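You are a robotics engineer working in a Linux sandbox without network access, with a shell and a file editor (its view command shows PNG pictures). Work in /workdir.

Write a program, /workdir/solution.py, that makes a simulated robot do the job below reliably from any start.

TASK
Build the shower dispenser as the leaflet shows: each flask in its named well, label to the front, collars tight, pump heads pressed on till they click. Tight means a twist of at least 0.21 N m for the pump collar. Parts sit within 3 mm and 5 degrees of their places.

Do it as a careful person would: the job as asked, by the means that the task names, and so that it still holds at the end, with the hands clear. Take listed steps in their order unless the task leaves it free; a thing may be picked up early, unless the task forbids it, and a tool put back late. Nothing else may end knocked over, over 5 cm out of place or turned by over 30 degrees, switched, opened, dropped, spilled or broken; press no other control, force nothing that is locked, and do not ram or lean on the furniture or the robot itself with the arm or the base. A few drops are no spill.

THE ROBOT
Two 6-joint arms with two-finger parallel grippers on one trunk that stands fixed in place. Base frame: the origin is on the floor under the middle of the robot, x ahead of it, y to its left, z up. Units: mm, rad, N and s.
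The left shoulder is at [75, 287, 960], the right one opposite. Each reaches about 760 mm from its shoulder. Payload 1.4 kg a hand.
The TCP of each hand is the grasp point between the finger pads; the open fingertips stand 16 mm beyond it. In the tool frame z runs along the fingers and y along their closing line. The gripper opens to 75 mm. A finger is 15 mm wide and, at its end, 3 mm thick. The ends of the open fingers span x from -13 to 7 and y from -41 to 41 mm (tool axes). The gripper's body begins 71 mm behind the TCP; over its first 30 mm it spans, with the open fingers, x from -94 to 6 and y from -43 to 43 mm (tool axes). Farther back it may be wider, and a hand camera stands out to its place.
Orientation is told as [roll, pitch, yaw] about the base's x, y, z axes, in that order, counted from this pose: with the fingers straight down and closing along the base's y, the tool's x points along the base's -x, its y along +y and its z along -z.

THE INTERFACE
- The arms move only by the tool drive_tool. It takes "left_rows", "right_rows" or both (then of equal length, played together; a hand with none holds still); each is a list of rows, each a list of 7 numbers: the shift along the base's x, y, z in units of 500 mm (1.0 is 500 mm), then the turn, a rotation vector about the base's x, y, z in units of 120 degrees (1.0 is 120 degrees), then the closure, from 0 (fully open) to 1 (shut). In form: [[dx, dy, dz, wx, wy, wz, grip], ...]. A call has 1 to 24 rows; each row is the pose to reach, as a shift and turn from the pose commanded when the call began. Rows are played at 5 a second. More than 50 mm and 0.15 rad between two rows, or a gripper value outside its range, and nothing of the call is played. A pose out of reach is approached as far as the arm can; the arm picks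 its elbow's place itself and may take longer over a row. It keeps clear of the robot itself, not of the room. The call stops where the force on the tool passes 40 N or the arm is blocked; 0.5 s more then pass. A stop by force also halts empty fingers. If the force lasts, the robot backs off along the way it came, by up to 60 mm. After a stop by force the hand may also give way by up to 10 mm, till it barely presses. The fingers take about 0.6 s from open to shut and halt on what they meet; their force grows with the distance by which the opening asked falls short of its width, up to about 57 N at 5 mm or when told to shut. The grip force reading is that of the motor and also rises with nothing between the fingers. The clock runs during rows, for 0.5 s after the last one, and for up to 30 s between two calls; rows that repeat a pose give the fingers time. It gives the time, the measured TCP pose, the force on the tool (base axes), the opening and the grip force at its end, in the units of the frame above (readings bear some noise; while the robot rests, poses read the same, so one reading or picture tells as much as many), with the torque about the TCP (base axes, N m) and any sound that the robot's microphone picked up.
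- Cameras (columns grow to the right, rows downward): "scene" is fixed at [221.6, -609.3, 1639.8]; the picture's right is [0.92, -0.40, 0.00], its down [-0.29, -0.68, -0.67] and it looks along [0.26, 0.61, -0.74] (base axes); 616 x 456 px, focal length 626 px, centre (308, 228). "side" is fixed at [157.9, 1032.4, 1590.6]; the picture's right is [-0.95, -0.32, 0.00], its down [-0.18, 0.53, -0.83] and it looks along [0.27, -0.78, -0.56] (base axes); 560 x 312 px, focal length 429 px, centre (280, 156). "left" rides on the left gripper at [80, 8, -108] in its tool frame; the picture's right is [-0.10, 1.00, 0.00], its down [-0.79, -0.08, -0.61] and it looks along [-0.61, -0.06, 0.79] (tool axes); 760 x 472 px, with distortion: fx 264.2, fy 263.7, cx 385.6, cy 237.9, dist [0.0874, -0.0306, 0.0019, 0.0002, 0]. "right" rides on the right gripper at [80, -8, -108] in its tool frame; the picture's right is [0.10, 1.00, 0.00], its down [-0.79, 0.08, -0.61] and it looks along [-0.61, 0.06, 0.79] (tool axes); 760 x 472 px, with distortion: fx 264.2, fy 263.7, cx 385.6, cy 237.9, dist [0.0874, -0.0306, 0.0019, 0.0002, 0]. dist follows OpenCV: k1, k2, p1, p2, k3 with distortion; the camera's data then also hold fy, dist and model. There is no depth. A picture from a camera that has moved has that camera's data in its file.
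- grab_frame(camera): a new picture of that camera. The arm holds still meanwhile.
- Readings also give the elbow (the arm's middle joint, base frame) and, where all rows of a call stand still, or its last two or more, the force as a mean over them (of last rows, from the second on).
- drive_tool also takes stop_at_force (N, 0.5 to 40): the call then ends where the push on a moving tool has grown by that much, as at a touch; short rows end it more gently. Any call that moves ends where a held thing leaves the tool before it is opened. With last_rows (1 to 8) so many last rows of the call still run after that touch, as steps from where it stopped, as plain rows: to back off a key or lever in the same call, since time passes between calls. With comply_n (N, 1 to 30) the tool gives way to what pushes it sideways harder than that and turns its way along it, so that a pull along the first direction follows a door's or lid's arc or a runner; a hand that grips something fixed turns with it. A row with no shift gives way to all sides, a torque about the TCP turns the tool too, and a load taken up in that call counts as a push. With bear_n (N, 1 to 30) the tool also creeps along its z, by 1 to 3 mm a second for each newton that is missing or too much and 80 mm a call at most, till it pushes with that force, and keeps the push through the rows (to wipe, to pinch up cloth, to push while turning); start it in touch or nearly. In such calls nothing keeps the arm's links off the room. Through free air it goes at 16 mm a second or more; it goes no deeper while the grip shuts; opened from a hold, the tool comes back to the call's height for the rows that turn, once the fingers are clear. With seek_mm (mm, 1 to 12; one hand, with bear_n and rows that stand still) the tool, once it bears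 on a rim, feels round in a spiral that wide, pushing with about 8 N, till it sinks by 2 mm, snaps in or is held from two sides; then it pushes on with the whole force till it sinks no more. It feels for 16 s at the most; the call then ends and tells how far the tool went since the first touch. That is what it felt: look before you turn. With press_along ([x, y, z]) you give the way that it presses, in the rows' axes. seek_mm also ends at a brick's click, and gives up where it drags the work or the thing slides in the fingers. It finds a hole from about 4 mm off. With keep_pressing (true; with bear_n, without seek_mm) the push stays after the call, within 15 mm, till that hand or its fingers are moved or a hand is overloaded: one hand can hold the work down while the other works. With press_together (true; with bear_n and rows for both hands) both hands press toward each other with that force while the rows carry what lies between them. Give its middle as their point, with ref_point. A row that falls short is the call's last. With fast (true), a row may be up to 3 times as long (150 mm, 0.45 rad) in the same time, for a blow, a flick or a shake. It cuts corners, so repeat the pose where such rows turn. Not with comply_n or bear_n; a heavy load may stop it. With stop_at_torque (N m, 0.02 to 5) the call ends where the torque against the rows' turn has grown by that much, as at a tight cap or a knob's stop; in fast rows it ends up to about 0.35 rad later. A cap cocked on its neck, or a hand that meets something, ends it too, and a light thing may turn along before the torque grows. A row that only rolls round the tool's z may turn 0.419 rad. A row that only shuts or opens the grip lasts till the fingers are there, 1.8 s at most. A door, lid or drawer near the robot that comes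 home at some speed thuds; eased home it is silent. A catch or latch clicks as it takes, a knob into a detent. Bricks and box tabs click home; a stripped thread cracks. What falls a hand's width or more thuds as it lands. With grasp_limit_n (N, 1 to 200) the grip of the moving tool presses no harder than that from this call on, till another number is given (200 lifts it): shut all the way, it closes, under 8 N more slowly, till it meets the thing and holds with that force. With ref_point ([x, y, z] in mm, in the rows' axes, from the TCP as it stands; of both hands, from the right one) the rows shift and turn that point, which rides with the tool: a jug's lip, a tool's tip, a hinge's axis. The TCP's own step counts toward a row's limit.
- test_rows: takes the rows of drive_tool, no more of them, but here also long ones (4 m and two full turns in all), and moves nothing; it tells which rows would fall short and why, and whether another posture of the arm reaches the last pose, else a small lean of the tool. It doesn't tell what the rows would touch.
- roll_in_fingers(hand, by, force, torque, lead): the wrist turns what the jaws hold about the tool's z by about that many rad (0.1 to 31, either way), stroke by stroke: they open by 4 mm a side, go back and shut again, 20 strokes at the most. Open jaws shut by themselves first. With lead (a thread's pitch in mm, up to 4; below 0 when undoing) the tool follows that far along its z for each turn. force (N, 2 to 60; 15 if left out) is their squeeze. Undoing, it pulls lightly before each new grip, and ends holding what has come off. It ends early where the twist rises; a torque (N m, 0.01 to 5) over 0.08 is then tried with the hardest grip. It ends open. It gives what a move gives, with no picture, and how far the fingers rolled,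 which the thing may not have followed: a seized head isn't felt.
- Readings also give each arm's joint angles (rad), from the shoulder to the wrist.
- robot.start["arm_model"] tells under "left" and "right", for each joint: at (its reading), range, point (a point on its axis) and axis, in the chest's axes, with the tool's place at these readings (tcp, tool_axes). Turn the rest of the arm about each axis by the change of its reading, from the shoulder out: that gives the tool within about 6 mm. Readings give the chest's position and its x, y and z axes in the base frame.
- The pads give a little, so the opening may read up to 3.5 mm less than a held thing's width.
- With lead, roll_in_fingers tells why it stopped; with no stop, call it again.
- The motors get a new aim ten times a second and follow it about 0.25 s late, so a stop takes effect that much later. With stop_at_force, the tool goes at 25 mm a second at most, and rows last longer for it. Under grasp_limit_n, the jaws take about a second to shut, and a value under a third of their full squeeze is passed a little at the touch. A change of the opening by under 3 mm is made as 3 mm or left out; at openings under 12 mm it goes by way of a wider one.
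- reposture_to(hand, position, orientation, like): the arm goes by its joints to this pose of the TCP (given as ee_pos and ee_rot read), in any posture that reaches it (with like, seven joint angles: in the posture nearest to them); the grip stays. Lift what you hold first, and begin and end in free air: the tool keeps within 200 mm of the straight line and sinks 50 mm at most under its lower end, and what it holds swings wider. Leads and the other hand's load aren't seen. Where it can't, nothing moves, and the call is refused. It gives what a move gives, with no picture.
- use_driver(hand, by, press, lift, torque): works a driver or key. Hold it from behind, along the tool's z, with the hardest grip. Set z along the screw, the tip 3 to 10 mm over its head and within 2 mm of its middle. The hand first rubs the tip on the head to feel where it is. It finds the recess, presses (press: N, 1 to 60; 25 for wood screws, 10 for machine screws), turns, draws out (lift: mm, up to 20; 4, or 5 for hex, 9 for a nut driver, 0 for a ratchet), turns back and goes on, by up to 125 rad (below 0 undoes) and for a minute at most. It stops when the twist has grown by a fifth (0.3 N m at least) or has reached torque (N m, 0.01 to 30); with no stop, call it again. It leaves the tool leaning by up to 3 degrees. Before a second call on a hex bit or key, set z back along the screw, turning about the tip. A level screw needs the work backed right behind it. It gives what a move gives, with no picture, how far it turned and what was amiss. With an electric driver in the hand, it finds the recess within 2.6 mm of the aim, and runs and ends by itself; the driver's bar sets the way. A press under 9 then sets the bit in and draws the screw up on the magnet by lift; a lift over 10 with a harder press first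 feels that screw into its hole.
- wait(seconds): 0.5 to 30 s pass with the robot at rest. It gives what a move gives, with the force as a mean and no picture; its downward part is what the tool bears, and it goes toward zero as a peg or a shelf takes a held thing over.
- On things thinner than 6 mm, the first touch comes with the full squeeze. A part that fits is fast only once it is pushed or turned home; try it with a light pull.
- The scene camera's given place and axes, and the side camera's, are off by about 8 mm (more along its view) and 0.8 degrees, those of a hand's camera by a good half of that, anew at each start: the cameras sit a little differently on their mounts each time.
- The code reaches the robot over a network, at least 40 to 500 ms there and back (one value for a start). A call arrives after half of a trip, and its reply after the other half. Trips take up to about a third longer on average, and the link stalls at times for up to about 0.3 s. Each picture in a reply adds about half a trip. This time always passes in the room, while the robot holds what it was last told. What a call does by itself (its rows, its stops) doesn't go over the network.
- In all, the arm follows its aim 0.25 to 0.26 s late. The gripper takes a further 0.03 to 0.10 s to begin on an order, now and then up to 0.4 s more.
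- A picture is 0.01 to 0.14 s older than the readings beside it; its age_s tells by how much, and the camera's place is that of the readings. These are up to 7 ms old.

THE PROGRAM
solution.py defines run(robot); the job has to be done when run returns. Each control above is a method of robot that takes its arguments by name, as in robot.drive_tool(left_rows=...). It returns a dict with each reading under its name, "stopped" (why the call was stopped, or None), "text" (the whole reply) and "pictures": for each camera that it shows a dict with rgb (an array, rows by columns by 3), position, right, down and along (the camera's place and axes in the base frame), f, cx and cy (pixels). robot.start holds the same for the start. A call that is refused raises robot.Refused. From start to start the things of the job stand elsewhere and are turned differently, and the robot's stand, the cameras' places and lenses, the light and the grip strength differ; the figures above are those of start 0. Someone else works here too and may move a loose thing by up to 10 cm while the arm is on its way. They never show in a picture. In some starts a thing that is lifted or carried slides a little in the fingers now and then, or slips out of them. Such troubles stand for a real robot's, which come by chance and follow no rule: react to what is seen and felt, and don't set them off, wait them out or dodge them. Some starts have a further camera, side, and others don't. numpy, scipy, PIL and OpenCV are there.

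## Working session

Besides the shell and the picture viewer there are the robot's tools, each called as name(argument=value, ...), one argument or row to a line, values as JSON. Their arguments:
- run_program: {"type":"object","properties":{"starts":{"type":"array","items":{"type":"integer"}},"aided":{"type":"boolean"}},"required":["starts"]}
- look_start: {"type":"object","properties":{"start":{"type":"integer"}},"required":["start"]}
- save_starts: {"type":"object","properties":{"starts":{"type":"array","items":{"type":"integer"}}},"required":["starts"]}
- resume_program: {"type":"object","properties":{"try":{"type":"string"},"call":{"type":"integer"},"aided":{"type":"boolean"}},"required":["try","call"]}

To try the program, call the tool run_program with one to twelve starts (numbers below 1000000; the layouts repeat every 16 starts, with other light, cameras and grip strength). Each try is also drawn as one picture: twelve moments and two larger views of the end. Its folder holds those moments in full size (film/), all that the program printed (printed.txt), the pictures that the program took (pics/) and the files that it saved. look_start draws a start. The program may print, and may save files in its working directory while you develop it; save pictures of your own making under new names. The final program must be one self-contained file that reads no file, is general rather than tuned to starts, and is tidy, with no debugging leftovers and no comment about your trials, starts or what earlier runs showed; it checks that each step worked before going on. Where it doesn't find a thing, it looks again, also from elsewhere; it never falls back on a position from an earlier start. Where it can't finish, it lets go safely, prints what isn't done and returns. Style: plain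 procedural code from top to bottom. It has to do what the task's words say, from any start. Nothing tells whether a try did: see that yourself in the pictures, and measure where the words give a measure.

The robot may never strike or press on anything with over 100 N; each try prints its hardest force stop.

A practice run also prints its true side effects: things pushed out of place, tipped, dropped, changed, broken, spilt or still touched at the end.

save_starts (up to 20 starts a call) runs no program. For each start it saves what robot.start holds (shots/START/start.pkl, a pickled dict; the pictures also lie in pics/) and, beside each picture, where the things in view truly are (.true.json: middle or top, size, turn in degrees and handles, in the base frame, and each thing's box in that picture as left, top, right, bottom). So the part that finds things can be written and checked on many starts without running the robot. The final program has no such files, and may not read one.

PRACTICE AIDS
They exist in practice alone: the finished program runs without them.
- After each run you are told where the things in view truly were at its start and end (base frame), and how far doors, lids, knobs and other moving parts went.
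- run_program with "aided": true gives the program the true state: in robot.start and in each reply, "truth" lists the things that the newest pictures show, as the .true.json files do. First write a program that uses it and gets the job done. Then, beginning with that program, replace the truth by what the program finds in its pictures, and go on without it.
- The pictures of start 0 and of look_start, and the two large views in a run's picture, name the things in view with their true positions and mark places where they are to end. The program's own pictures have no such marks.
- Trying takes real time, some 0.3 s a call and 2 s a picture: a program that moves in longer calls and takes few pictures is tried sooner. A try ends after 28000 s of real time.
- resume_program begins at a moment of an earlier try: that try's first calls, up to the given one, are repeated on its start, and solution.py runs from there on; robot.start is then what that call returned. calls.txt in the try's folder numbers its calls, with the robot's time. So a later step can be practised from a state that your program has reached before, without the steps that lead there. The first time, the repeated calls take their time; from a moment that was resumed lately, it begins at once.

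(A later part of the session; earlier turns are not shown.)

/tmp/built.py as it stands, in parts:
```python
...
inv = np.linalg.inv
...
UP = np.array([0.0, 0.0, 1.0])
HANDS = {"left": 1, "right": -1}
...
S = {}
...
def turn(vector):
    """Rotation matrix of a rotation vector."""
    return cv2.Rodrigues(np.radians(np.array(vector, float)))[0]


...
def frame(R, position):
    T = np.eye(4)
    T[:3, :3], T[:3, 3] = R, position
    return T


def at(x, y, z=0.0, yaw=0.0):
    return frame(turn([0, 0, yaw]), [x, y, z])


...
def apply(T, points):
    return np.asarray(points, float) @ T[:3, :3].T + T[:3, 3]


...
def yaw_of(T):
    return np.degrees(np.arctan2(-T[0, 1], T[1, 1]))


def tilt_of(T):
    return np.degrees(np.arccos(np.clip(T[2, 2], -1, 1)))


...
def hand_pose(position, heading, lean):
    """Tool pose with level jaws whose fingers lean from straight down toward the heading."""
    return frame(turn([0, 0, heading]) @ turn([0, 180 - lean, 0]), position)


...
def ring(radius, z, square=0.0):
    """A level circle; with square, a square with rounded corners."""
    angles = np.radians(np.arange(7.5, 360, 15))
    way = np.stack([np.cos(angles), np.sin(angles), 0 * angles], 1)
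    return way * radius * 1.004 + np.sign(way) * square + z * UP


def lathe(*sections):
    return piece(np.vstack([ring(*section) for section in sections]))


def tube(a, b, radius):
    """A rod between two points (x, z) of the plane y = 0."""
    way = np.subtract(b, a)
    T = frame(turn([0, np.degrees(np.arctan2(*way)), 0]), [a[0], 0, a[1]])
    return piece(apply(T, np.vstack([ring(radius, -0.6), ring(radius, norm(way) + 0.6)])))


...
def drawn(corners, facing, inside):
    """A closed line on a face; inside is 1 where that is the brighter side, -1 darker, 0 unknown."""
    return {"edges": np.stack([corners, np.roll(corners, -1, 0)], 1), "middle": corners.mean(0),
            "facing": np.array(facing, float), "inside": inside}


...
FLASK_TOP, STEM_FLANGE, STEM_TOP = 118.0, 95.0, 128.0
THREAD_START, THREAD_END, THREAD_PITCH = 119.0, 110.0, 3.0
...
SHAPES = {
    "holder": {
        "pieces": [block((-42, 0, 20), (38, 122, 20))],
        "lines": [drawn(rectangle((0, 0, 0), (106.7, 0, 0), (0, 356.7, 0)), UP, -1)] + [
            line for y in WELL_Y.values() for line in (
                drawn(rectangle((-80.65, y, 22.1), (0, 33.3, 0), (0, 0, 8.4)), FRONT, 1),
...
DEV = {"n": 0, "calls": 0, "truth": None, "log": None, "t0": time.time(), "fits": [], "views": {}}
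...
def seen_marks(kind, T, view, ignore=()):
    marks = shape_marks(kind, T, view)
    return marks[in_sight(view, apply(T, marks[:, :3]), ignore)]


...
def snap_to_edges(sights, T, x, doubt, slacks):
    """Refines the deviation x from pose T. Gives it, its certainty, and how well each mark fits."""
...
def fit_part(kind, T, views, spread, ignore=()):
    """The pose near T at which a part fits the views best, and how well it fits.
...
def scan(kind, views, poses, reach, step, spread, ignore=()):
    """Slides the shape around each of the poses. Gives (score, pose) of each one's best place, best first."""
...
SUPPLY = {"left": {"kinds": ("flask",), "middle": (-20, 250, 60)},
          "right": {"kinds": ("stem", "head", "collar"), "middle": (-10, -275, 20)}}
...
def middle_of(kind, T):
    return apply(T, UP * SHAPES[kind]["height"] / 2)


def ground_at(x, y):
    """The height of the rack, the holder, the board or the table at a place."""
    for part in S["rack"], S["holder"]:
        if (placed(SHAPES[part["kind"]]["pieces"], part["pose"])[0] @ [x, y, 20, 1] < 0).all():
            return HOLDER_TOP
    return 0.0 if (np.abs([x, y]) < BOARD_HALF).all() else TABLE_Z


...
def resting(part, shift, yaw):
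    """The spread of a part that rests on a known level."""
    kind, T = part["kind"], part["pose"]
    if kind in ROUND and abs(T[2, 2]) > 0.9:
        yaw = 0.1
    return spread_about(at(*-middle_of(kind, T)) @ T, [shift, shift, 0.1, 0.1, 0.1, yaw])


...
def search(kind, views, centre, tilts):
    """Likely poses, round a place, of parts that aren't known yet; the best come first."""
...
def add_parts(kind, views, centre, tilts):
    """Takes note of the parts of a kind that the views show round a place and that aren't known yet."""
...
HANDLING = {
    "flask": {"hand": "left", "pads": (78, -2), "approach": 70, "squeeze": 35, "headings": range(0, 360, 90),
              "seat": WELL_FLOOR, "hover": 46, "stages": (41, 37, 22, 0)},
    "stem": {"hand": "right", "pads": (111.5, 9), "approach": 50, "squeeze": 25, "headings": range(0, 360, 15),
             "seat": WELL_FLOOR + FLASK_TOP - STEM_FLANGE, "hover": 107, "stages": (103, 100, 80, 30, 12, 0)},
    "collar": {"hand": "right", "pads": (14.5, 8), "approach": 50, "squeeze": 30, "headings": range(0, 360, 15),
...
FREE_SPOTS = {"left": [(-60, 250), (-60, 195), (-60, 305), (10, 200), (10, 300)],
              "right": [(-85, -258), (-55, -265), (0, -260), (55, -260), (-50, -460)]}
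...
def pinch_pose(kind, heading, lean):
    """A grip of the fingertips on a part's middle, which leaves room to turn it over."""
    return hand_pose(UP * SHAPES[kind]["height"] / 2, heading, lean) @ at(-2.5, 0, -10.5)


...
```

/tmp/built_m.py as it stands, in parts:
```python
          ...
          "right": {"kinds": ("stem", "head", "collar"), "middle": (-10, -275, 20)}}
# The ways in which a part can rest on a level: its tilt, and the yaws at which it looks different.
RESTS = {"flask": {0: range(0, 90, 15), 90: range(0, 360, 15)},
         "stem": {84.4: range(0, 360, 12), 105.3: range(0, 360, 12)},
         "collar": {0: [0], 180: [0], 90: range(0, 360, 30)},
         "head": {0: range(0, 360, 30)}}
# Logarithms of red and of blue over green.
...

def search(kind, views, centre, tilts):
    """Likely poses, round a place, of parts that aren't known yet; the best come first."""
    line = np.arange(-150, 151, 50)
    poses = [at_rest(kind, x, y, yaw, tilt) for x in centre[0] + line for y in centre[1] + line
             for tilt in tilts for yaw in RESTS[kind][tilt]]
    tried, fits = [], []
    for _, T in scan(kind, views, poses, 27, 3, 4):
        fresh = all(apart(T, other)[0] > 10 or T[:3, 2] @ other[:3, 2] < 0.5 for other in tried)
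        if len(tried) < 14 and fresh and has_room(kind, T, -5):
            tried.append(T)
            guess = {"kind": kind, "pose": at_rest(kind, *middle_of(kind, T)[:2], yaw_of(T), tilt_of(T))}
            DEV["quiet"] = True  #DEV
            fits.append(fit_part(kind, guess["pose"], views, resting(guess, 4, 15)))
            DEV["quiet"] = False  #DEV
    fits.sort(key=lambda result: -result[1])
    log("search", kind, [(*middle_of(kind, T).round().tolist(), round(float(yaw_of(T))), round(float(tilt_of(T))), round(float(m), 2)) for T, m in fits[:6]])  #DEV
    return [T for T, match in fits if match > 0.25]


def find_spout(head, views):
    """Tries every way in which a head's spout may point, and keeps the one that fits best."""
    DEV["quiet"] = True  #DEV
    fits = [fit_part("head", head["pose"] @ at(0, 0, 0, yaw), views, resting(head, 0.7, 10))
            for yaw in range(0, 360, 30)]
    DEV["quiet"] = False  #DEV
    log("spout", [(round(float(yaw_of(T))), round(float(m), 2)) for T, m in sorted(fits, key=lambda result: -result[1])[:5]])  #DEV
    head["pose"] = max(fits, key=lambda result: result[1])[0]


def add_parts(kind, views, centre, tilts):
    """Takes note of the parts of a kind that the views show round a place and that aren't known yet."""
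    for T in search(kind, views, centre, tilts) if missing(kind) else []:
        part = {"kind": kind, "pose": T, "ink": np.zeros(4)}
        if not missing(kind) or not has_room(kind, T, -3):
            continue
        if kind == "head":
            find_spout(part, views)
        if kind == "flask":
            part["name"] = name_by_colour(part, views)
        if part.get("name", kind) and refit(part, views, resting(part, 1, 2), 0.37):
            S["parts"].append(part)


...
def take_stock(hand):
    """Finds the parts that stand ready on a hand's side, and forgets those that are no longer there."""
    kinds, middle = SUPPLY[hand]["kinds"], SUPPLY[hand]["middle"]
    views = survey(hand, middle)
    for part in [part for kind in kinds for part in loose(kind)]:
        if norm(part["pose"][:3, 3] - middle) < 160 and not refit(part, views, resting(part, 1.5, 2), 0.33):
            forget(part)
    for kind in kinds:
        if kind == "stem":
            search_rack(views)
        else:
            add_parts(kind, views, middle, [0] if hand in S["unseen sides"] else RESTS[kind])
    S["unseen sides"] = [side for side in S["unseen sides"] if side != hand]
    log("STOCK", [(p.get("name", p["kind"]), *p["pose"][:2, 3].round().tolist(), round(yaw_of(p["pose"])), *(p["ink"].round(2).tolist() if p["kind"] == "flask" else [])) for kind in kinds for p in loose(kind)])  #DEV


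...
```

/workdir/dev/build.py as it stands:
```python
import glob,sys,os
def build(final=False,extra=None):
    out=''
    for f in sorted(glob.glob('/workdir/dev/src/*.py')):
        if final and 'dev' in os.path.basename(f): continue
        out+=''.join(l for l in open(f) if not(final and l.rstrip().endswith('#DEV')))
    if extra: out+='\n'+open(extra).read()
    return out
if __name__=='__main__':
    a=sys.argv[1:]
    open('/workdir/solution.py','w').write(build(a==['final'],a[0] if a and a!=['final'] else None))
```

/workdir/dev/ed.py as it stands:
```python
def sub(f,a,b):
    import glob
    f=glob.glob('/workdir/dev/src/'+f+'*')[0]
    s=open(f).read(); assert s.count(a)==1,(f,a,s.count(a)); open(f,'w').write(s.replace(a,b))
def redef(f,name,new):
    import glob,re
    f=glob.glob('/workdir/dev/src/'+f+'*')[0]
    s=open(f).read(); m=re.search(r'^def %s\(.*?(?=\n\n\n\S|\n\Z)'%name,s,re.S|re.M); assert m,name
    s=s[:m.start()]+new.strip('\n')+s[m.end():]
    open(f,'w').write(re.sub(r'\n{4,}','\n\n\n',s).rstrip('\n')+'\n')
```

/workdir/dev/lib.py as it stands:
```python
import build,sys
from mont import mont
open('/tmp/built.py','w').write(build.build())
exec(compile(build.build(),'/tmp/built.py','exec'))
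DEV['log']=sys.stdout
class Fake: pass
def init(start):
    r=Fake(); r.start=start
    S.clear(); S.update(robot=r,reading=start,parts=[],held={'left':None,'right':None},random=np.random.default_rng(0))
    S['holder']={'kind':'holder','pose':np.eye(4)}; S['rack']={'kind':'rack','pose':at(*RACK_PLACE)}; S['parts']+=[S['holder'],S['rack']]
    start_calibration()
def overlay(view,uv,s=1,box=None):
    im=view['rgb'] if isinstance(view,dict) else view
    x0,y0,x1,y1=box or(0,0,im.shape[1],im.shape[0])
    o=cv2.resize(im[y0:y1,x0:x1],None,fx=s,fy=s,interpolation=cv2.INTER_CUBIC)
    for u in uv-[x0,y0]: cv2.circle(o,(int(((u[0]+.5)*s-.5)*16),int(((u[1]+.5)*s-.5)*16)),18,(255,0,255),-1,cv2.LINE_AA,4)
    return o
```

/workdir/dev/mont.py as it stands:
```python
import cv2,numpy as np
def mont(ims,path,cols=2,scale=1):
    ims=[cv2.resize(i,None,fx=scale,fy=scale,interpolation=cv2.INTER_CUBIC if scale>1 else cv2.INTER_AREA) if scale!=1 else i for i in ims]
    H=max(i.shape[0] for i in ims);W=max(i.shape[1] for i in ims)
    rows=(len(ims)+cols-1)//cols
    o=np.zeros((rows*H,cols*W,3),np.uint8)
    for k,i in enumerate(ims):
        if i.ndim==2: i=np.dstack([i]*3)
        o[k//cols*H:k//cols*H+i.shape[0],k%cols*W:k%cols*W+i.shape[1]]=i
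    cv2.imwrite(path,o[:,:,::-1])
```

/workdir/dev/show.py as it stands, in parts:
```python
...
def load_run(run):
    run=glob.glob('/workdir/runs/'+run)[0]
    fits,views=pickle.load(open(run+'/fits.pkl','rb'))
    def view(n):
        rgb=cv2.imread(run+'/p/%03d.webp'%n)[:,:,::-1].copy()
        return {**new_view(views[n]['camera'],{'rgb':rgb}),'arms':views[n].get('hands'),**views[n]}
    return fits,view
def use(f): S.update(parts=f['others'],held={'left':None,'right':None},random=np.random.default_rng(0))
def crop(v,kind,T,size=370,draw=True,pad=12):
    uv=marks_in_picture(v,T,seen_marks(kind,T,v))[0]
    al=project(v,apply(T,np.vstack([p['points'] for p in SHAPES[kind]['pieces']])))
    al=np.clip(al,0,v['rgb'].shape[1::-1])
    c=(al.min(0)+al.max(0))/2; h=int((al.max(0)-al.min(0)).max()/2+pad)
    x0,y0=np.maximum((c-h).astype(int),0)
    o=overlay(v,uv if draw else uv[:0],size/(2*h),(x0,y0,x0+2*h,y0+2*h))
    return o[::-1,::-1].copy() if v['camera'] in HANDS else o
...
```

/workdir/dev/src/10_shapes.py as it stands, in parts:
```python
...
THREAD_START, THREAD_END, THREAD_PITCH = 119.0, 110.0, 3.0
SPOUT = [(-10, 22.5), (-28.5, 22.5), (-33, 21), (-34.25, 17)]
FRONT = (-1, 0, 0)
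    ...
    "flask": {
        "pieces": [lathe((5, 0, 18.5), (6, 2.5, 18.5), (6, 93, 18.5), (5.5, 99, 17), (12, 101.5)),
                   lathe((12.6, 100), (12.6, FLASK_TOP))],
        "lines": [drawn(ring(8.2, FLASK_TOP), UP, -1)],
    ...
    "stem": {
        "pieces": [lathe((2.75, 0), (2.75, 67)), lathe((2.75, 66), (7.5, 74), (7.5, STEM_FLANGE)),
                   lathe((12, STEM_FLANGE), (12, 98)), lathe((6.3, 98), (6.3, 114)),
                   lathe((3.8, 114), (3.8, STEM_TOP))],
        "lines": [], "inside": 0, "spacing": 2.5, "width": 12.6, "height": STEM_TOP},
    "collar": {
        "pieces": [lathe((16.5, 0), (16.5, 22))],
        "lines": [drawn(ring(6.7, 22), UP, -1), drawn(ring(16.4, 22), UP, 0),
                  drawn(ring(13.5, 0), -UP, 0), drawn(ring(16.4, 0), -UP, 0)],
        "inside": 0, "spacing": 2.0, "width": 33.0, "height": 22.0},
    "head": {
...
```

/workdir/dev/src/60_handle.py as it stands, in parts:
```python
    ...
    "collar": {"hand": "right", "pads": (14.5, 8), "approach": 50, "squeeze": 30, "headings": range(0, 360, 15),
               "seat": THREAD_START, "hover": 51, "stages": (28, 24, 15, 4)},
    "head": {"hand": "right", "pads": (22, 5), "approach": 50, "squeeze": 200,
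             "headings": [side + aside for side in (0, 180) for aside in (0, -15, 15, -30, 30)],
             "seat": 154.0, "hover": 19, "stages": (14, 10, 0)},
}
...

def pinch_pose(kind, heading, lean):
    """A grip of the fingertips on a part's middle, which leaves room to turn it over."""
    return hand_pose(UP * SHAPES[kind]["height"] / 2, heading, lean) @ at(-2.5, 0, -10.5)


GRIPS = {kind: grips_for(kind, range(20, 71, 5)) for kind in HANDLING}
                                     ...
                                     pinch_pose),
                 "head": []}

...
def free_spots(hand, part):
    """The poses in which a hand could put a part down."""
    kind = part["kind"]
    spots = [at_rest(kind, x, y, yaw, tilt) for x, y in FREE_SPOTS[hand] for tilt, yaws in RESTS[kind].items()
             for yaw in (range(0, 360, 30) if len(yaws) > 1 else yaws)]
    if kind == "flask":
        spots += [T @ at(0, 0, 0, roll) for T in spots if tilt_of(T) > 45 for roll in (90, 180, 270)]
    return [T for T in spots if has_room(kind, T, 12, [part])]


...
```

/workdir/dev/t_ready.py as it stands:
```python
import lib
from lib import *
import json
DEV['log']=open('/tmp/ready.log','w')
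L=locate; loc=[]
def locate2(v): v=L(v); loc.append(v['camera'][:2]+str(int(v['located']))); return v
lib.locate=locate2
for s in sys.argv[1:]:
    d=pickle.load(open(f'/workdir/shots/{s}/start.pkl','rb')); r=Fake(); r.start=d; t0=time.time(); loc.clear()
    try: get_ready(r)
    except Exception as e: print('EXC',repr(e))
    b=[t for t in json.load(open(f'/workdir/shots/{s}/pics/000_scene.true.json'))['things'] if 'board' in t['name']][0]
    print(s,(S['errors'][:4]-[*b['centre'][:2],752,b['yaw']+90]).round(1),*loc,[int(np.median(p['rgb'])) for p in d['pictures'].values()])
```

```bash
cd /workdir/dev && cat > t_dim.py <<'E'
from show import *
import lib,collections
M={}
M['collar']=(dict(R=17,H=22,r=6.8),lambda R,H,r:{"pieces": [lathe((R, 0), (R, H))],
        "lines": [drawn(ring(r, H), UP, -1), drawn(ring(R-.1, H), UP, 0), drawn(ring(13.5, 0), -UP, 0), drawn(ring(R-.1, 0), -UP, 0)]})
def head(rs,hs,rd,hc,rt,H,sz,sr,x1,x2,z2,x3,z3):
    SP=[(-10,sz),(-x1,sz),(-x2,z2),(-x3,z3)]
    return {"pieces": [lathe((rs, 0), (rs, hs)), lathe((rd, hs), (rd, hc), (rt, H))]+[tube(a, b, sr) for a, b in zip(SP, SP[1:])]}
M['head']=(dict(rs=8.8,hs=17,rd=13.7,hc=27.25,rt=12,H=29,sz=22.5,sr=3.2,x1=28.5,x2=33,z2=21,x3=34.25,z3=17),head)
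M['stem']=(dict(r0=2.75,z1=66,z2=74,r1=7.5,zf=95,rf=12,z3=98,r2=6.3,z4=114,r3=3.8,H=128),lambda r0,z1,z2,r1,zf,rf,z3,r2,z4,r3,H:{"pieces": [lathe((r0, 0), (r0, z1+1)), lathe((r0, z1), (r1, z2), (r1, zf)),
                   lathe((rf, zf), (rf, z3)), lathe((r2, z3), (r2, z4)), lathe((r3, z4), (r3, H))]})
M['flask']=(dict(w=24.5,rc=6,w0=23.5,z0=2.5,z1=93,w2=22.5,z2=99,z3=101.5,rn=12.6,H=118,rh=8.2),lambda w,rc,w0,z0,z1,w2,z2,z3,rn,H,rh:{"pieces": [lathe((rc-1, 0, w0-rc+1), (rc, z0, w-rc), (rc, z1, w-rc), (rc-.5, z2, w2-rc+.5), (12, z3)),
                   lathe((rn, 100), (rn, H))], "lines": [drawn(ring(rh, H), UP, -1)]})
kind=sys.argv[1]; N=int(sys.argv[2]); P,make=M[kind]
data=[]
for run in sorted(glob.glob('/workdir/runs/015_*')):
    fits,view=load_run(run.split('/')[-1])
    fs=[f for f in fits if f['kind']==kind and f['match']>.3 and (kind!='collar' or f['held'] or f['T'][2,3]<50 or len(f['views'])>1)]
    for i in np.random.default_rng(1).permutation(len(fs))[:N]:
        f=fs[i]; data.append((f,[v for n in f['views'] for v in [view(n)] if v['camera'] in HANDS]))
def score(P):
    SHAPES[kind].update(make(**P)); out=[]
    for f,vs in data:
        use(f); sp=np.array(f['spread'])
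        sights=[(v,m) for v in vs for m in [seen_marks(kind,f['T'],v)] if len(m)>=12]
        x,_,w=snap_to_edges(sights,f['T'],np.zeros(6),sp.T@sp,(1.1,.7)); out.append(w.sum()/(len(w)+10))
    return np.mean(out)
for it in range(2):
    for k in P:
        d=.3 if k[0] in 'rRw' or k=='sr' else .5
        if k=='rc' or k[0]=='z' and kind=='flask': d=1
        s=[score({**P,k:P[k]+j*d}) for j in (-1,0,1)]
        c=s[0]-2*s[1]+s[2]; P[k]=round(float(P[k]+d*np.clip((s[0]-s[2])/2/min(c,-1e-9),-1,1)),2)
        if it: print(k,P[k],'curv %.4f'%c,end='; ')
    print(kind,round(score(P),3),P,flush=True)
E
(timeout 560 python t_dim.py collar 8; timeout 400 python t_dim.py stem 5) > /tmp/a.txt 2>&1 & (timeout 500 python t_dim.py head 7; timeout 400 python t_dim.py flask 5) > /tmp/b.txt 2>&1; wait; cat /tmp/a.txt /tmp/b.txt
```

```text
collar 0.562 {'R': 17.0, 'H': 21.92, 'r': 6.77}
R 17.02 curv -0.0690; H 21.9 curv -0.0692; r 6.75 curv -0.0139; collar 0.562 {'R': 17.02, 'H': 21.9, 'r': 6.75}
stem 0.502 {'r0': 3.05, 'z1': 65.5, 'z2': 73.5, 'r1': 7.8, 'zf': 94.79, 'rf': 12.3, 'z3': 98.15, 'r2': 6.39, 'z4': 113.8, 'r3': 3.91, 'H': 128.23}
r0 3.01 curv -0.0461; z1 65.06 curv -0.0028; z2 73.44 curv -0.0038; r1 7.76 curv -0.0274; zf 95.07 curv -0.0071; rf 12.23 curv -0.0173; z3 98.43 curv -0.0099; r2 6.43 curv -0.0187; z4 114.07 curv -0.0032; r3 3.94 curv -0.0215; H 128.22 curv -0.0054; stem 0.509 {'r0': 3.01, 'z1': 65.06, 'z2': 73.44, 'r1': 7.76, 'zf': 95.07, 'rf': 12.23, 'z3': 98.43, 'r2': 6.43, 'z4': 114.07, 'r3': 3.94, 'H': 128.22}
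head 0.57 {'rs': 8.76, 'hs': 17.04, 'rd': 13.67, 'hc': 27.1, 'rt': 12.04, 'H': 29.02, 'sz': 22.62, 'sr': 3.21, 'x1': 28.0, 'x2': 32.59, 'z2': 21.5, 'x3': 34.14, 'z3': 17.0}
rs 8.74 curv -0.0592; hs 17.01 curv -0.0214; rd 13.68 curv -0.0439; hc 27.11 curv -0.0087; rt 12.04 curv -0.0068; H 29.04 curv -0.0595; sz 22.61 curv -0.0258; sr 3.23 curv -0.0464; x1 27.5 curv -0.0011; x2 32.09 curv -0.0067; z2 21.54 curv -0.0153; x3 33.64 curv -0.0025; z3 16.68 curv -0.0061; head 0.572 {'rs': 8.74, 'hs': 17.01, 'rd': 13.68, 'hc': 27.11, 'rt': 12.04, 'H': 29.04, 'sz': 22.61, 'sr': 3.23, 'x1': 27.5, 'x2': 32.09, 'z2': 21.54, 'x3': 33.64, 'z3': 16.68}
flask 0.529 {'w': 24.49, 'rc': 6.03, 'w0': 23.2, 'z0': 3.5, 'z1': 94.0, 'w2': 22.5, 'z2': 99.1, 'z3': 101.58, 'rn': 12.54, 'H': 118.02, 'rh': 8.37}
w 24.47 curv -0.1204; rc 6.06 curv -0.0651; w0 22.9 curv -0.0049; z0 2.94 curv -0.0070; z1 93.83 curv -0.0098; w2 22.36 curv -0.0052; z2 99.27 curv -0.0492; z3 101.31 curv -0.0047; rn 12.5 curv -0.0160; H 118.13 curv -0.0117; rh 8.22 curv -0.0012; flask 0.536 {'w': 24.47, 'rc': 6.06, 'w0': 22.9, 'z0': 2.94, 'z1': 93.83, 'w2': 22.36, 'z2': 99.27, 'z3': 101.31, 'rn': 12.5, 'H': 118.13, 'rh': 8.22}
```

```bash
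cd /workdir/dev && cat ed.py && python - <<'E'
from ed import *
sub('10','''[lathe((2.75, 0), (2.75, 67)), lathe((2.75, 66), (7.5, 74), (7.5, STEM_FLANGE)),
                   lathe((12, STEM_FLANGE), (12, 98)), lathe((6.3, 98), (6.3, 114)),
                   lathe((3.8, 114), (3.8, STEM_TOP))]''','''[lathe((3, 0), (3, 66)), lathe((3, 65), (7.75, 73.5), (7.75, STEM_FLANGE)),
                   lathe((12.25, STEM_FLANGE), (12.25, 98.4)), lathe((6.4, 98.4), (6.4, 114)),
                   lathe((3.95, 114), (3.95, STEM_TOP))]''')
sub('10','''[lathe((16.5, 0), (16.5, 22))],
        "lines": [drawn(ring(6.7, 22), UP, -1), drawn(ring(16.4, 22), UP, 0),
                  drawn(ring(13.5, 0), -UP, 0), drawn(ring(16.4, 0), -UP, 0)],
        "inside": 0, "spacing": 2.0, "width": 33.0''','''[lathe((17, 0), (17, 22))],
        "lines": [drawn(ring(6.75, 22), UP, -1), drawn(ring(16.9, 22), UP, 0),
                  drawn(ring(13.5, 0), -UP, 0), drawn(ring(16.9, 0), -UP, 0)],
        "inside": 0, "spacing": 2.0, "width": 34.0''')
sub('10','SPOUT = [(-10, 22.5), (-28.5, 22.5), (-33, 21), (-34.25, 17)]','SPOUT = [(-10, 22.6), (-27.5, 22.6), (-32.1, 21.5), (-33.7, 16.7)]')
sub('10','lathe((5, 0, 18.5), (6, 2.5, 18.5), (6, 93, 18.5), (5.5, 99, 17), (12, 101.5)),\n                   lathe((12.6, 100), (12.6, FLASK_TOP))','lathe((4.5, 0, 18.5), (6, 3, 18.5), (6, 93.8, 18.5), (5.4, 99.2, 17), (12, 101.3)),\n                   lathe((12.5, 100), (12.5, FLASK_TOP))')
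E
cat > /tmp/v1.py <<'E'
import sys; sys.path.insert(0,'/workdir/dev')
from show import *
ims=[]
for run,c,call in (('015_start34',(-14.4,-328.5,0),511),('015_start39',(-25.9,-245.4,0),555)):
    fits,view=load_run(run)
    f=[f for f in fits if f['call']>call][0]; use(f); print(f['views'])
    for n in f['views'][-4:]:
        ims.append(crop(view(n),'collar',at(*c),draw=False,pad=35))
mont(ims,'/workdir/v/a.png',4)
E
python /tmp/v1.py
```

```text
def sub(f,a,b):
    import glob
    f=glob.glob('/workdir/dev/src/'+f+'*')[0]
    s=open(f).read(); assert s.count(a)==1,(f,a,s.count(a)); open(f,'w').write(s.replace(a,b))
def redef(f,name,new):
    import glob,re
    f=glob.glob('/workdir/dev/src/'+f+'*')[0]
    s=open(f).read(); m=re.search(r'^def %s\(.*?(?=\n\n\n\S|\n\Z)'%name,s,re.S|re.M); assert m,name
    s=s[:m.start()]+new.strip('\n')+s[m.end():]
    open(f,'w').write(re.sub(r'\n{4,}','\n\n\n',s).rstrip('\n')+'\n')
[143, 144, 145, 146, 147]
[156, 157, 158, 159, 160]
```

View /workdir/v/a.png

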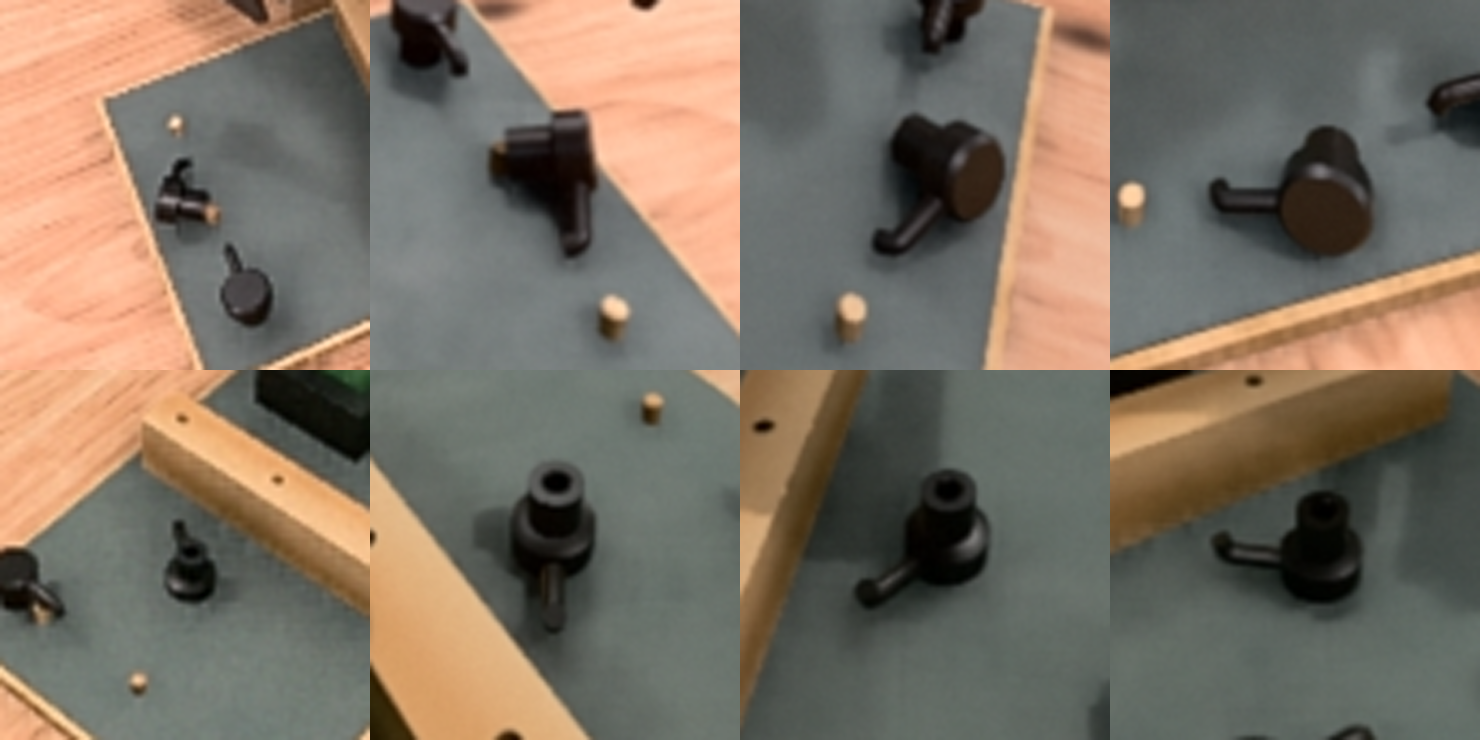

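```bash
cd /workdir/dev && python - <<'E'
from ed import *
sub('50','''# The ways in which a part can rest on a level: its tilt, and the yaws at which it looks different.
RESTS = {"flask": {0: range(0, 90, 15), 90: range(0, 360, 15)},
         "stem": {84.4: range(0, 360, 12), 105.3: range(0, 360, 12)},
         "collar": {0: [0], 180: [0], 90: range(0, 360, 30)},
         "head": {0: range(0, 360, 30)}}''','''# The ways in which a part can rest on a level, as (tilt, spin about its own axis), each with the
# yaws at which it looks different.
UPRIGHT = (0, 0)
RESTS = {"flask": {UPRIGHT: range(0, 90, 15), (90, 0): range(0, 360, 15)},
         "stem": {(84.4, 0): range(0, 360, 12), (105.7, 0): range(0, 360, 12)},
         "collar": {UPRIGHT: [0], (180, 0): [0], (90, 0): range(0, 360, 30)},
         "head": dict.fromkeys([UPRIGHT, (180, 0), (74, 107.5), (74, -107.5)], range(0, 360, 30))}''')
redef('50','at_rest','''
def attitude(yaw, tilt, spin):
    return turn([0, 0, yaw]) @ turn([0, tilt, 0]) @ turn([0, 0, spin])


def at_rest(kind, place, R):
    """The pose of a part that rests in attitude R with its middle over a place."""
    T = frame(R, [0, 0, 0])
    lowest = min(apply(T, one["points"])[:, 2].min() for one in SHAPES[kind]["pieces"])
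    return at(*place[:2] - middle_of(kind, T)[:2], ground_at(*place[:2]) - lowest) @ T
''')
sub('50','def search(kind, views, centre, tilts):','def search(kind, views, centre, rests):')
sub('50','''    poses = [at_rest(kind, x, y, yaw, tilt) for x in centre[0] + line for y in centre[1] + line
             for tilt in tilts for yaw in RESTS[kind][tilt]]''','''    poses = [at_rest(kind, (x, y), attitude(yaw, *rest)) for x in centre[0] + line for y in centre[1] + line
             for rest in rests for yaw in RESTS[kind][rest]]''')
sub('50','at_rest(kind, *middle_of(kind, T)[:2], yaw_of(T), tilt_of(T))','at_rest(kind, middle_of(kind, T), T[:3, :3])')
sub('50','''    fits = [fit_part("head", head["pose"] @ at(0, 0, 0, yaw), views, resting(head, 0.7, 10))
            for yaw in range(0, 360, 30)]''','''    fits = [fit_part("head", T, views, resting({**head, "pose": T}, 0.7, 10)) for T in poses]''')
sub('50','''keeps the one that fits best."""
''','''keeps the one that fits best."""
    up = head["pose"][2, :3]
    spins = range(0, 360, 30) if abs(up[2]) > 0.9 else (0, 2 * np.degrees(np.arctan2(up[1], up[0])))
    poses = [head["pose"] @ at(0, 0, 0, spin) for spin in spins]
''')
sub('50','def add_parts(kind, views, centre, tilts):','def add_parts(kind, views, centre, rests):')
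sub('50','search(kind, views, centre, tilts) if','search(kind, views, centre, rests) if')
sub('50','[0] if hand in S["unseen sides"]','[UPRIGHT] if hand in S["unseen sides"]')
sub('60','''    spots = [at_rest(kind, x, y, yaw, tilt) for x, y in FREE_SPOTS[hand] for tilt, yaws in RESTS[kind].items()''','''    spots = [at_rest(kind, place, attitude(yaw, *rest)) for place in FREE_SPOTS[hand] for rest, yaws in RESTS[kind].items()''')
sub('60','''def pinch_pose(kind, heading, lean):
    """A grip of the fingertips on a part's middle, which leaves room to turn it over."""
    return hand_pose(UP * SHAPES[kind]["height"] / 2, heading, lean) @ at(-2.5, 0, -10.5)
''','''def pinch_pose(kind, heading, lean):
    """A grip of the fingertips, which leaves room to turn a small part over."""
    height, beyond = HANDLING[kind]["pinch"]
    return hand_pose((0, 0, height), heading, lean) @ at(-2.6, 0, -beyond)
''')
sub('60','''                 "head": []}''','''                 # When a head lies on its side, one fingertip has to stay above the spout.
                 "head": [[pinch_pose("head", side * (128 if lean > 0 else -52), lean)] for side in (1, -1)
                          for lean in (45, 50, 55, 125, 130, 135, 140, -30, -35, -40, -140, -145, -150)]}''')
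sub('60','''"seat": THREAD_START, "hover": 51, "stages": (28, 24, 15, 4)},''','''"seat": THREAD_START, "hover": 51, "stages": (28, 24, 15, 4), "pinch": (11, 10.5)},''')
sub('60','''"seat": 154.0, "hover": 19, "stages": (14, 10, 0)},''','''"seat": 154.0, "hover": 19, "stages": (14, 10, 0), "pinch": (20.5, 14.2)},''')
E
grep -n "at_rest\|RESTS" mock.py t_turn.py t_ready.py src/*.py; cat mock.py t_turn.py
cat > /tmp/v2.py <<'E'
import sys; sys.path.insert(0,'/workdir/dev')
from show import *
import time
for run,c,call in (('015_start34',(-14.4,-328.5,0),511),('015_start39',(-25.9,-245.4,0),555)):
    fits,view=load_run(run)
    f=[f for f in fits if f['call']>call][0]; use(f)
    S['holder']=S['parts'][0]; S['rack']={'kind':'rack','pose':f['T']}; S['parts'].append(S['rack'])
    vs=[view(n) for n in f['views']]; t=time.time()
    add_parts('head',vs,SUPPLY['right']['middle'],RESTS['head']); print(time.time()-t)
    p=S['parts'][-1]; T,m=fit_part('head',p['pose'],vs,[1,1,1,3,3,3],[p]); print(T[2],p['pose'][2])
    if run[-1]=='9':
      for r,h in itertools.product((3,3.5,4),(8,9,10,11,12)):
        SHAPES['peg']={"pieces":[lathe((r,0),(r,h))],"lines":[],"inside":1,"spacing":1}
        DEV['quiet']=True
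        print(r,h,[((inv(f['T'])@T)[:2,3].round(1),round(m,2)) for x in (15,83.3) for T,m in [fit_part('peg',f['T']@at(x,-130),vs,[1,1,.01,.01,.01,.01])]])
E
python /tmp/v2.py
```

```text
t_turn.py:12:    p=loose(kind)[0]; p['pose']=at_rest(kind,x,y,yaw,tilt)
src/50_find.py:10:RESTS = {"flask": {UPRIGHT: range(0, 90, 15), (90, 0): range(0, 360, 15)},
src/50_find.py:53:def at_rest(kind, place, R):
src/50_find.py:148:    poses = [at_rest(kind, (x, y), attitude(yaw, *rest)) for x in centre[0] + line for y in centre[1] + line
src/50_find.py:149:             for rest in rests for yaw in RESTS[kind][rest]]
src/50_find.py:155:            guess = {"kind": kind, "pose": at_rest(kind, middle_of(kind, T), T[:3, :3])}
src/50_find.py:215:            add_parts(kind, views, middle, [UPRIGHT] if hand in S["unseen sides"] else RESTS[kind])
src/50_find.py:227:        add_parts(kind, survey(hand, point), point, RESTS[kind])
src/60_handle.py:91:    spots = [at_rest(kind, place, attitude(yaw, *rest)) for place in FREE_SPOTS[hand] for rest, yaws in RESTS[kind].items()
import build,sys,json
open('/tmp/built_m.py','w').write(build.build())
exec(compile(build.build(),'/tmp/built_m.py','exec'))
class Mock:
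    Refused=RuntimeError
    def __init__(s,start): s.start=start; s.r={k:v for k,v in start.items() if k!='pictures'}; s.r['clock']=0
    def wait(s,**kw): return s.r
    def drive_tool(s,**kw):
        h='left' if 'left_rows' in kw else 'right'; rows=np.array(kw[h+'_rows']); A=S['aim'][h]
        st=np.diff(np.vstack([np.zeros(7),rows]),axis=0); assert (norm(st[:,:3],axis=1)*500<50).all() and (norm(st[:,3:6],axis=1)*120<8.59).all()
        R=turn(rows[-1,3:6]*120)@A[:3,:3]; r=dict(s.r); DEV['calls']+=1
        r[h+'_ee_pos']=A[:3,3]+rows[-1,:3]*500; r[h+'_ee_rot']=Rotation.from_matrix(R@np.diag([-1,1,-1.])).as_euler('xyz')
        r['stopped']=None; r['text']=''; r['clock']+=len(rows)*.2+.9
        S['reading']=r; T=tool_pose(h); w=75*(1-rows[-1,6])
        if w==0:
            p=S['held'][h] or min(S['parts'][3:],key=lambda p:norm(apply(p['pose'],(0,0,HANDLING[p['kind']]['pads'][0]))-T[:3,3])); w=SHAPES[p['kind']]['width']-1
            if 'stop_at_torque' in kw and T[2,3]-grip_pose('collar',0,180-tilt_of(T))[2,3]<109.5: r['stopped']='torque'
        r[h+'_width']=w; s.r=r; return r
def look(c): DEV['pics']+=1; return {'located':True}
def refit(part,*a,**k): return True
def seen_aside(n,v): return np.zeros(3)

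def sits_at(hand,part,seat): part['pose']=seat; return True
def press_down(hand,goal): return S['random'].random()<.7
def felt(hand): return np.array([0,0,0,0,0,.4])
def checkpoint(n): log('STEP',n)
def take_stock(h): pass
def setup(s,rnd=None):
    d=pickle.load(open(f'/workdir/shots/{s}/start.pkl','rb')); robot=Mock(d); DEV.update(calls=0,pics=0)
    tr={}
    for c in d['pictures']:
        for t in json.load(open(f'/workdir/shots/{s}/pics/000_{c}.true.json'))['things']: tr[t['name'],tuple(t.get('centre',()))]=t
    tr=list(tr.values())
    holder, rack = {"kind": "holder", "pose": np.eye(4)}, {"kind": "rack", "pose": at(*RACK_PLACE)}
    S.clear(); S.update(robot=robot, reading=robot.start, holder=holder, rack=rack, parts=[holder, rack], heard="",held=dict.fromkeys(HANDS), closure=dict.fromkeys(HANDS, 0.0), random=np.random.default_rng(0))
    S.update({"last seen":{},"bound for":None,"unseen sides":[]}); S["aim"] = {hand: read_pose(hand) for hand in HANDS}; start_calibration()
    b=[t for t in tr if 'board' in t['name']][0]; S['errors'][:4]=[*b['centre'][:2],752,b['yaw']+90]; B=board_pose(S['errors']); S['parts'].append({'kind':'trunk','pose':inv(B)})
    if rnd:
        for h in HANDS: S['errors'][S['slots']['offset',h]]=rnd.normal(size=6)*[.8,.8,1.2,2,2,2]
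    for t in tr:
        k=t['name'].split()[-1]
        if k in HANDLING:
            T=inv(B)@at(*t['centre'][:2],752+2*(k=='stem'),t['yaw']+90)@at(11.5*(k=='head'),0); p={'kind':k,'pose':T}
            if k=='flask': p.update(name=t['name'][:-6],ink=np.array([1.,0,0,0]))
            S['parts'].append(p)
    if rnd:
        for p in S['parts'][3:]:
            if p['kind']!='stem' and rnd.random()<.3:
                T=at(*rnd.uniform(-30,30,2))@p['pose']@at(0,0,0,rnd.uniform(-180,180))
                if has_room(p['kind'],T,8,[p]) and (abs(T[:2,3])<BOARD_HALF-15).all(): p['pose']=T
    return robot
if __name__=='__main__':
    for a in sys.argv[1:]:
        s=int(a); DEV['log']=open(f'/tmp/mock{s}.txt','w'); t=time.time()
        robot=setup(s%16,np.random.default_rng(s) if s>15 else None)
        try:
            for h in HANDS: survey(h,SUPPLY[h]['middle'])
            build(); res='ok'
            for h in HANDS: park(h)
        except Trouble as e: res='FAIL '+str(e)+' @ '+(steps_left() or [['end']])[0][0]
        L=open(f'/tmp/mock{s}.txt').read()
        print(s,res,len(S['parts']),'calls',DEV['calls'],'pics',DEV['pics'],'sim',round(robot.r['clock']),'cpu',round(time.time()-t),'turns',L.count('TURN'),'troubles',L.count('TROUBLE'),flush=True)
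import mock
from mock import *
# scenario: everything before `kind` built, two of kind built, last one lies at a place in some rest pose
def scenario(s,kind,x,y,yaw,tilt,nb=2):
    DEV['log']=open('/tmp/turn.txt','w'); robot=setup(s); t=time.time()
    for k in HANDLING:
        own=HANDLING[k]['hand']; names=sorted(WELL_Y,key=lambda n:HANDS[own]*WELL_Y[n])
        for n in (names if k!=kind else names[:nb]):
            p=[p for p in loose(k) if p.get('name',n)==n][0]
            p.update(pose=raised(seat_of(n,k),-9*(k=='collar' and kind=='head')),well=n,fast=k!=kind)
        if k==kind: break
    p=loose(kind)[0]; p['pose']=at_rest(kind,x,y,yaw,tilt)
    if not has_room(kind,p['pose'],0,[p]): return None
    for h in HANDS: park(h)
    try: fit_one(kind); res='ok'
    except Trouble as e: res='FAIL '+str(e)
    L=open('/tmp/turn.txt').read()
    return res,L.count('TURN'),round(time.time()-t)
if __name__=='__main__':
    rnd=np.random.default_rng(int(sys.argv[4])); kind=sys.argv[1]; tilt=float(sys.argv[2]); n=0
    while n<int(sys.argv[3]):
        s=rnd.integers(16); x=rnd.uniform(-130,110); y=rnd.uniform(-350,-135)*(-1 if kind=='flask' else 1); yaw=rnd.uniform(-180,180)
        r=scenario(s,kind,x,y,yaw,tilt)
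        if r: n+=1; print(kind,tilt,s,round(x),round(y),round(yaw),*r,flush=True)
[0|38s] search head [(-6.0, -336.0, 15.0, 164, 180, 0.36), (-11.0, -345.0, 12.0, -76, 74, 0.24), (-110.0, -184.0, 3.0, -95, 180, 0.22), (-4.0, -340.0, 12.0, -84, 74, 0.21), (-11.0, -344.0, 14.0, -30, 0, 0.21), (63.0, -332.0, 55.0, 180, 180, 0.2)]
38.2634711265564
[0|38s]   fit#0 head [143, 144, 145, 146, 147] dx [-0.4  0.1  0.5  0.9  0.1 -0.2] -> [  73.3 -320.3    0.8    0.1   -0.9   -0.4] 0.72
[-0.    0.02  1.    0.83] [-0.   0.   1.   0.3]
[0|80s] search head [(-18.0, -252.0, 15.0, 142, 180, 0.71), (-15.0, -252.0, 12.0, -4, 74, 0.28), (-15.0, -251.0, 12.0, -4, 74, 0.28), (-17.0, -255.0, 13.0, -79, 74, 0.23), (-28.0, -229.0, 12.0, 60, 74, 0.22), (-21.0, -256.0, 15.0, -78, 0, 0.21)]
[0|81s] spout [(142, 0.71), (78, 0.53), (58, 0.52), (-94, 0.52), (19, 0.51)]
[0|81s]   fit#1 head [156, 157, 158, 159, 160] dx [-0.  0. -0.  0. -0.  0.] -> [ -18.2 -252.    29.1   -0.     0.   142.3] 0.72
42.640766859054565
[0|81s]   fit#2 head [156, 157, 158, 159, 160] dx [-0.1  0.2 -0.3  0.5  0.3  0. ] -> [ -18.4 -252.1   29.4    0.5    0.2  142.3] 0.73
[ 0.01 -0.01 -1.   29.43] [-0.   -0.   -1.   29.14]
3 8 [(array([  14.9, -129.9]), np.float64(0.02)), (array([  84.7, -130. ]), np.float64(0.09))]
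3 9 [(array([  13.1, -129.6]), np.float64(0.08)), (array([  84.6, -130. ]), np.float64(0.07))]
3 10 [(array([  13.3, -129.7]), np.float64(0.05)), (array([  84.7, -130. ]), np.float64(0.08))]
3 11 [(array([  14.7, -129.7]), np.float64(0.02)), (array([  84.6, -130. ]), np.float64(0.1))]
3 12 [(array([  13.5, -129.6]), np.float64(0.08)), (array([  84.7, -130.1]), np.float64(0.1))]
3.5 8 [(array([  15. , -130.1]), np.float64(0.0)), (array([  85.1, -129.9]), np.float64(0.08))]
3.5 9 [(array([  15.1, -130.2]), np.float64(0.01)), (array([  85.1, -130. ]), np.float64(0.09))]
3.5 10 [(array([  14.6, -130. ]), np.float64(0.03)), (array([  85., -130.]), np.float64(0.09))]
3.5 11 [(array([  13.9, -129.5]), np.float64(0.04)), (array([  85.1, -130. ]), np.float64(0.1))]
3.5 12 [(array([  13.5, -129.5]), np.float64(0.06)), (array([  85.1, -129.9]), np.float64(0.1))]
4 8 [(array([  14.9, -130. ]), np.float64(0.02)), (array([  84.9, -129.9]), np.float64(0.06))]
4 9 [(array([  13.2, -129.2]), np.float64(0.06)), (array([  85.3, -130. ]), np.float64(0.07))]
4 10 [(array([  13.9, -129.9]), np.float64(0.04)), (array([  85.3, -129.8]), np.float64(0.08))]
4 11 [(array([  13.7, -129.6]), np.float64(0.05)), (array([  85.5, -129.8]), np.float64(0.09))]
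4 12 [(array([  12.8, -129.2]), np.float64(0.07)), (array([  85.5, -129.8]), np.float64(0.1))]
```

```bash
cd /workdir/dev && cat > /tmp/v2.py <<'E'
import sys; sys.path.insert(0,'/workdir/dev')
from show import *
import time
for run,c,call in (('015_start34',(-14.4,-328.5,0),511),):
    fits,view=load_run(run)
    f=[f for f in fits if f['call']>call][0]; use(f)
    S['holder']=S['parts'][0]; S['rack']={'kind':'rack','pose':f['T']}; S['parts'].append(S['rack'])
    vs=[view(n) for n in f['views']]; t=time.time(); res=[]; DEV['quiet']=True
    for yaw in range(-150,-30,15):
      for sp in (107.5,-107.5):
        T=at_rest('head',(-5,-335),attitude(yaw,74,sp)); T1,m=fit_part('head',T,vs,resting({'kind':'head','pose':T},4,15)); res.append((m,yaw,sp,T1))
    res.sort(key=lambda r:-r[0]); print([(round(r[0],2),*r[1:3]) for r in res[:6]])
    T,m=fit_part('head',res[0][3],vs,[1,1,1,5,5,5]); print(m,T,res[0][3],middle_of('head',T))
    mont([crop(v,'head',T) for v in vs[-4:]],'/workdir/v/a.png',4)
    line = np.arange(-150, 151, 50); centre=SUPPLY['right']['middle']; kind='head'
    poses = [at_rest(kind, (x, y), attitude(yaw, *rest)) for x in centre[0] + line for y in centre[1] + line
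             for rest in RESTS[kind] for yaw in RESTS[kind][rest]]
    for s,T in scan(kind, vs, poses, 27, 3, 4)[:14]: print(round(s,3),middle_of(kind,T),T[:3,2],T[2,:3])
E
python /tmp/v2.py
```

```text
[(np.float64(0.15), -60, -107.5), (np.float64(0.15), -45, -107.5), (np.float64(0.12), -90, -107.5), (np.float64(0.12), -105, -107.5), (np.float64(0.12), -75, -107.5), (np.float64(0.11), -120, -107.5)]
0.16906211007522046 [[  -0.83   -0.05    0.56   -0.07]
 [  -0.52   -0.3    -0.8  -325.73]
 [   0.21   -0.95    0.22   48.24]
 [   0.      0.      0.      1.  ]] [[  -0.83   -0.1     0.54    0.07]
 [  -0.47   -0.39   -0.79 -325.57]
 [   0.29   -0.92    0.28   48.5 ]
 [   0.      0.      0.      1.  ]] [   8.03 -337.32   51.47]
0.269 [  -7.  -110.    14.5] [ 0.  0. -1.] [-0.  0. -1.]
0.268 [ -10.  -110.    14.5] [-0.  0. -1.] [-0.  0. -1.]
0.266 [ -10.  -110.    14.5] [-0.  0. -1.] [-0.  0. -1.]
0.263 [  -7.  -110.    14.5] [0. 0. 1.] [0. 0. 1.]
0.256 [  -7.  -110.    14.5] [0. 0. 1.] [0. 0. 1.]
0.248 [  -7.  -110.    14.5] [0. 0. 1.] [0. 0. 1.]
0.242 [ -13.   -110.     12.48] [-0.   -0.96  0.28] [0.29 0.92 0.28]
0.242 [ -10.  -110.    14.5] [ 0.  0. -1.] [-0.  0. -1.]
0.24 [  -1.  -348.     2.5] [-0.  0. -1.] [-0.  0. -1.]
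0.24 [ -10.   -348.      0.48] [0.48 0.83 0.28] [ 0.29 -0.92  0.28]
0.239 [ -33.  -337.    14.5] [ 0.  0. -1.] [-0.  0. -1.]
0.238 [  -7.  -110.    14.5] [0. 0. 1.] [0. 0. 1.]
0.237 [ -10.   -110.     12.48] [0.48 0.83 0.28] [ 0.29 -0.92  0.28]
0.232 [  -7.  -107.    14.5] [-0. -0. -1.] [-0.  0. -1.]
```

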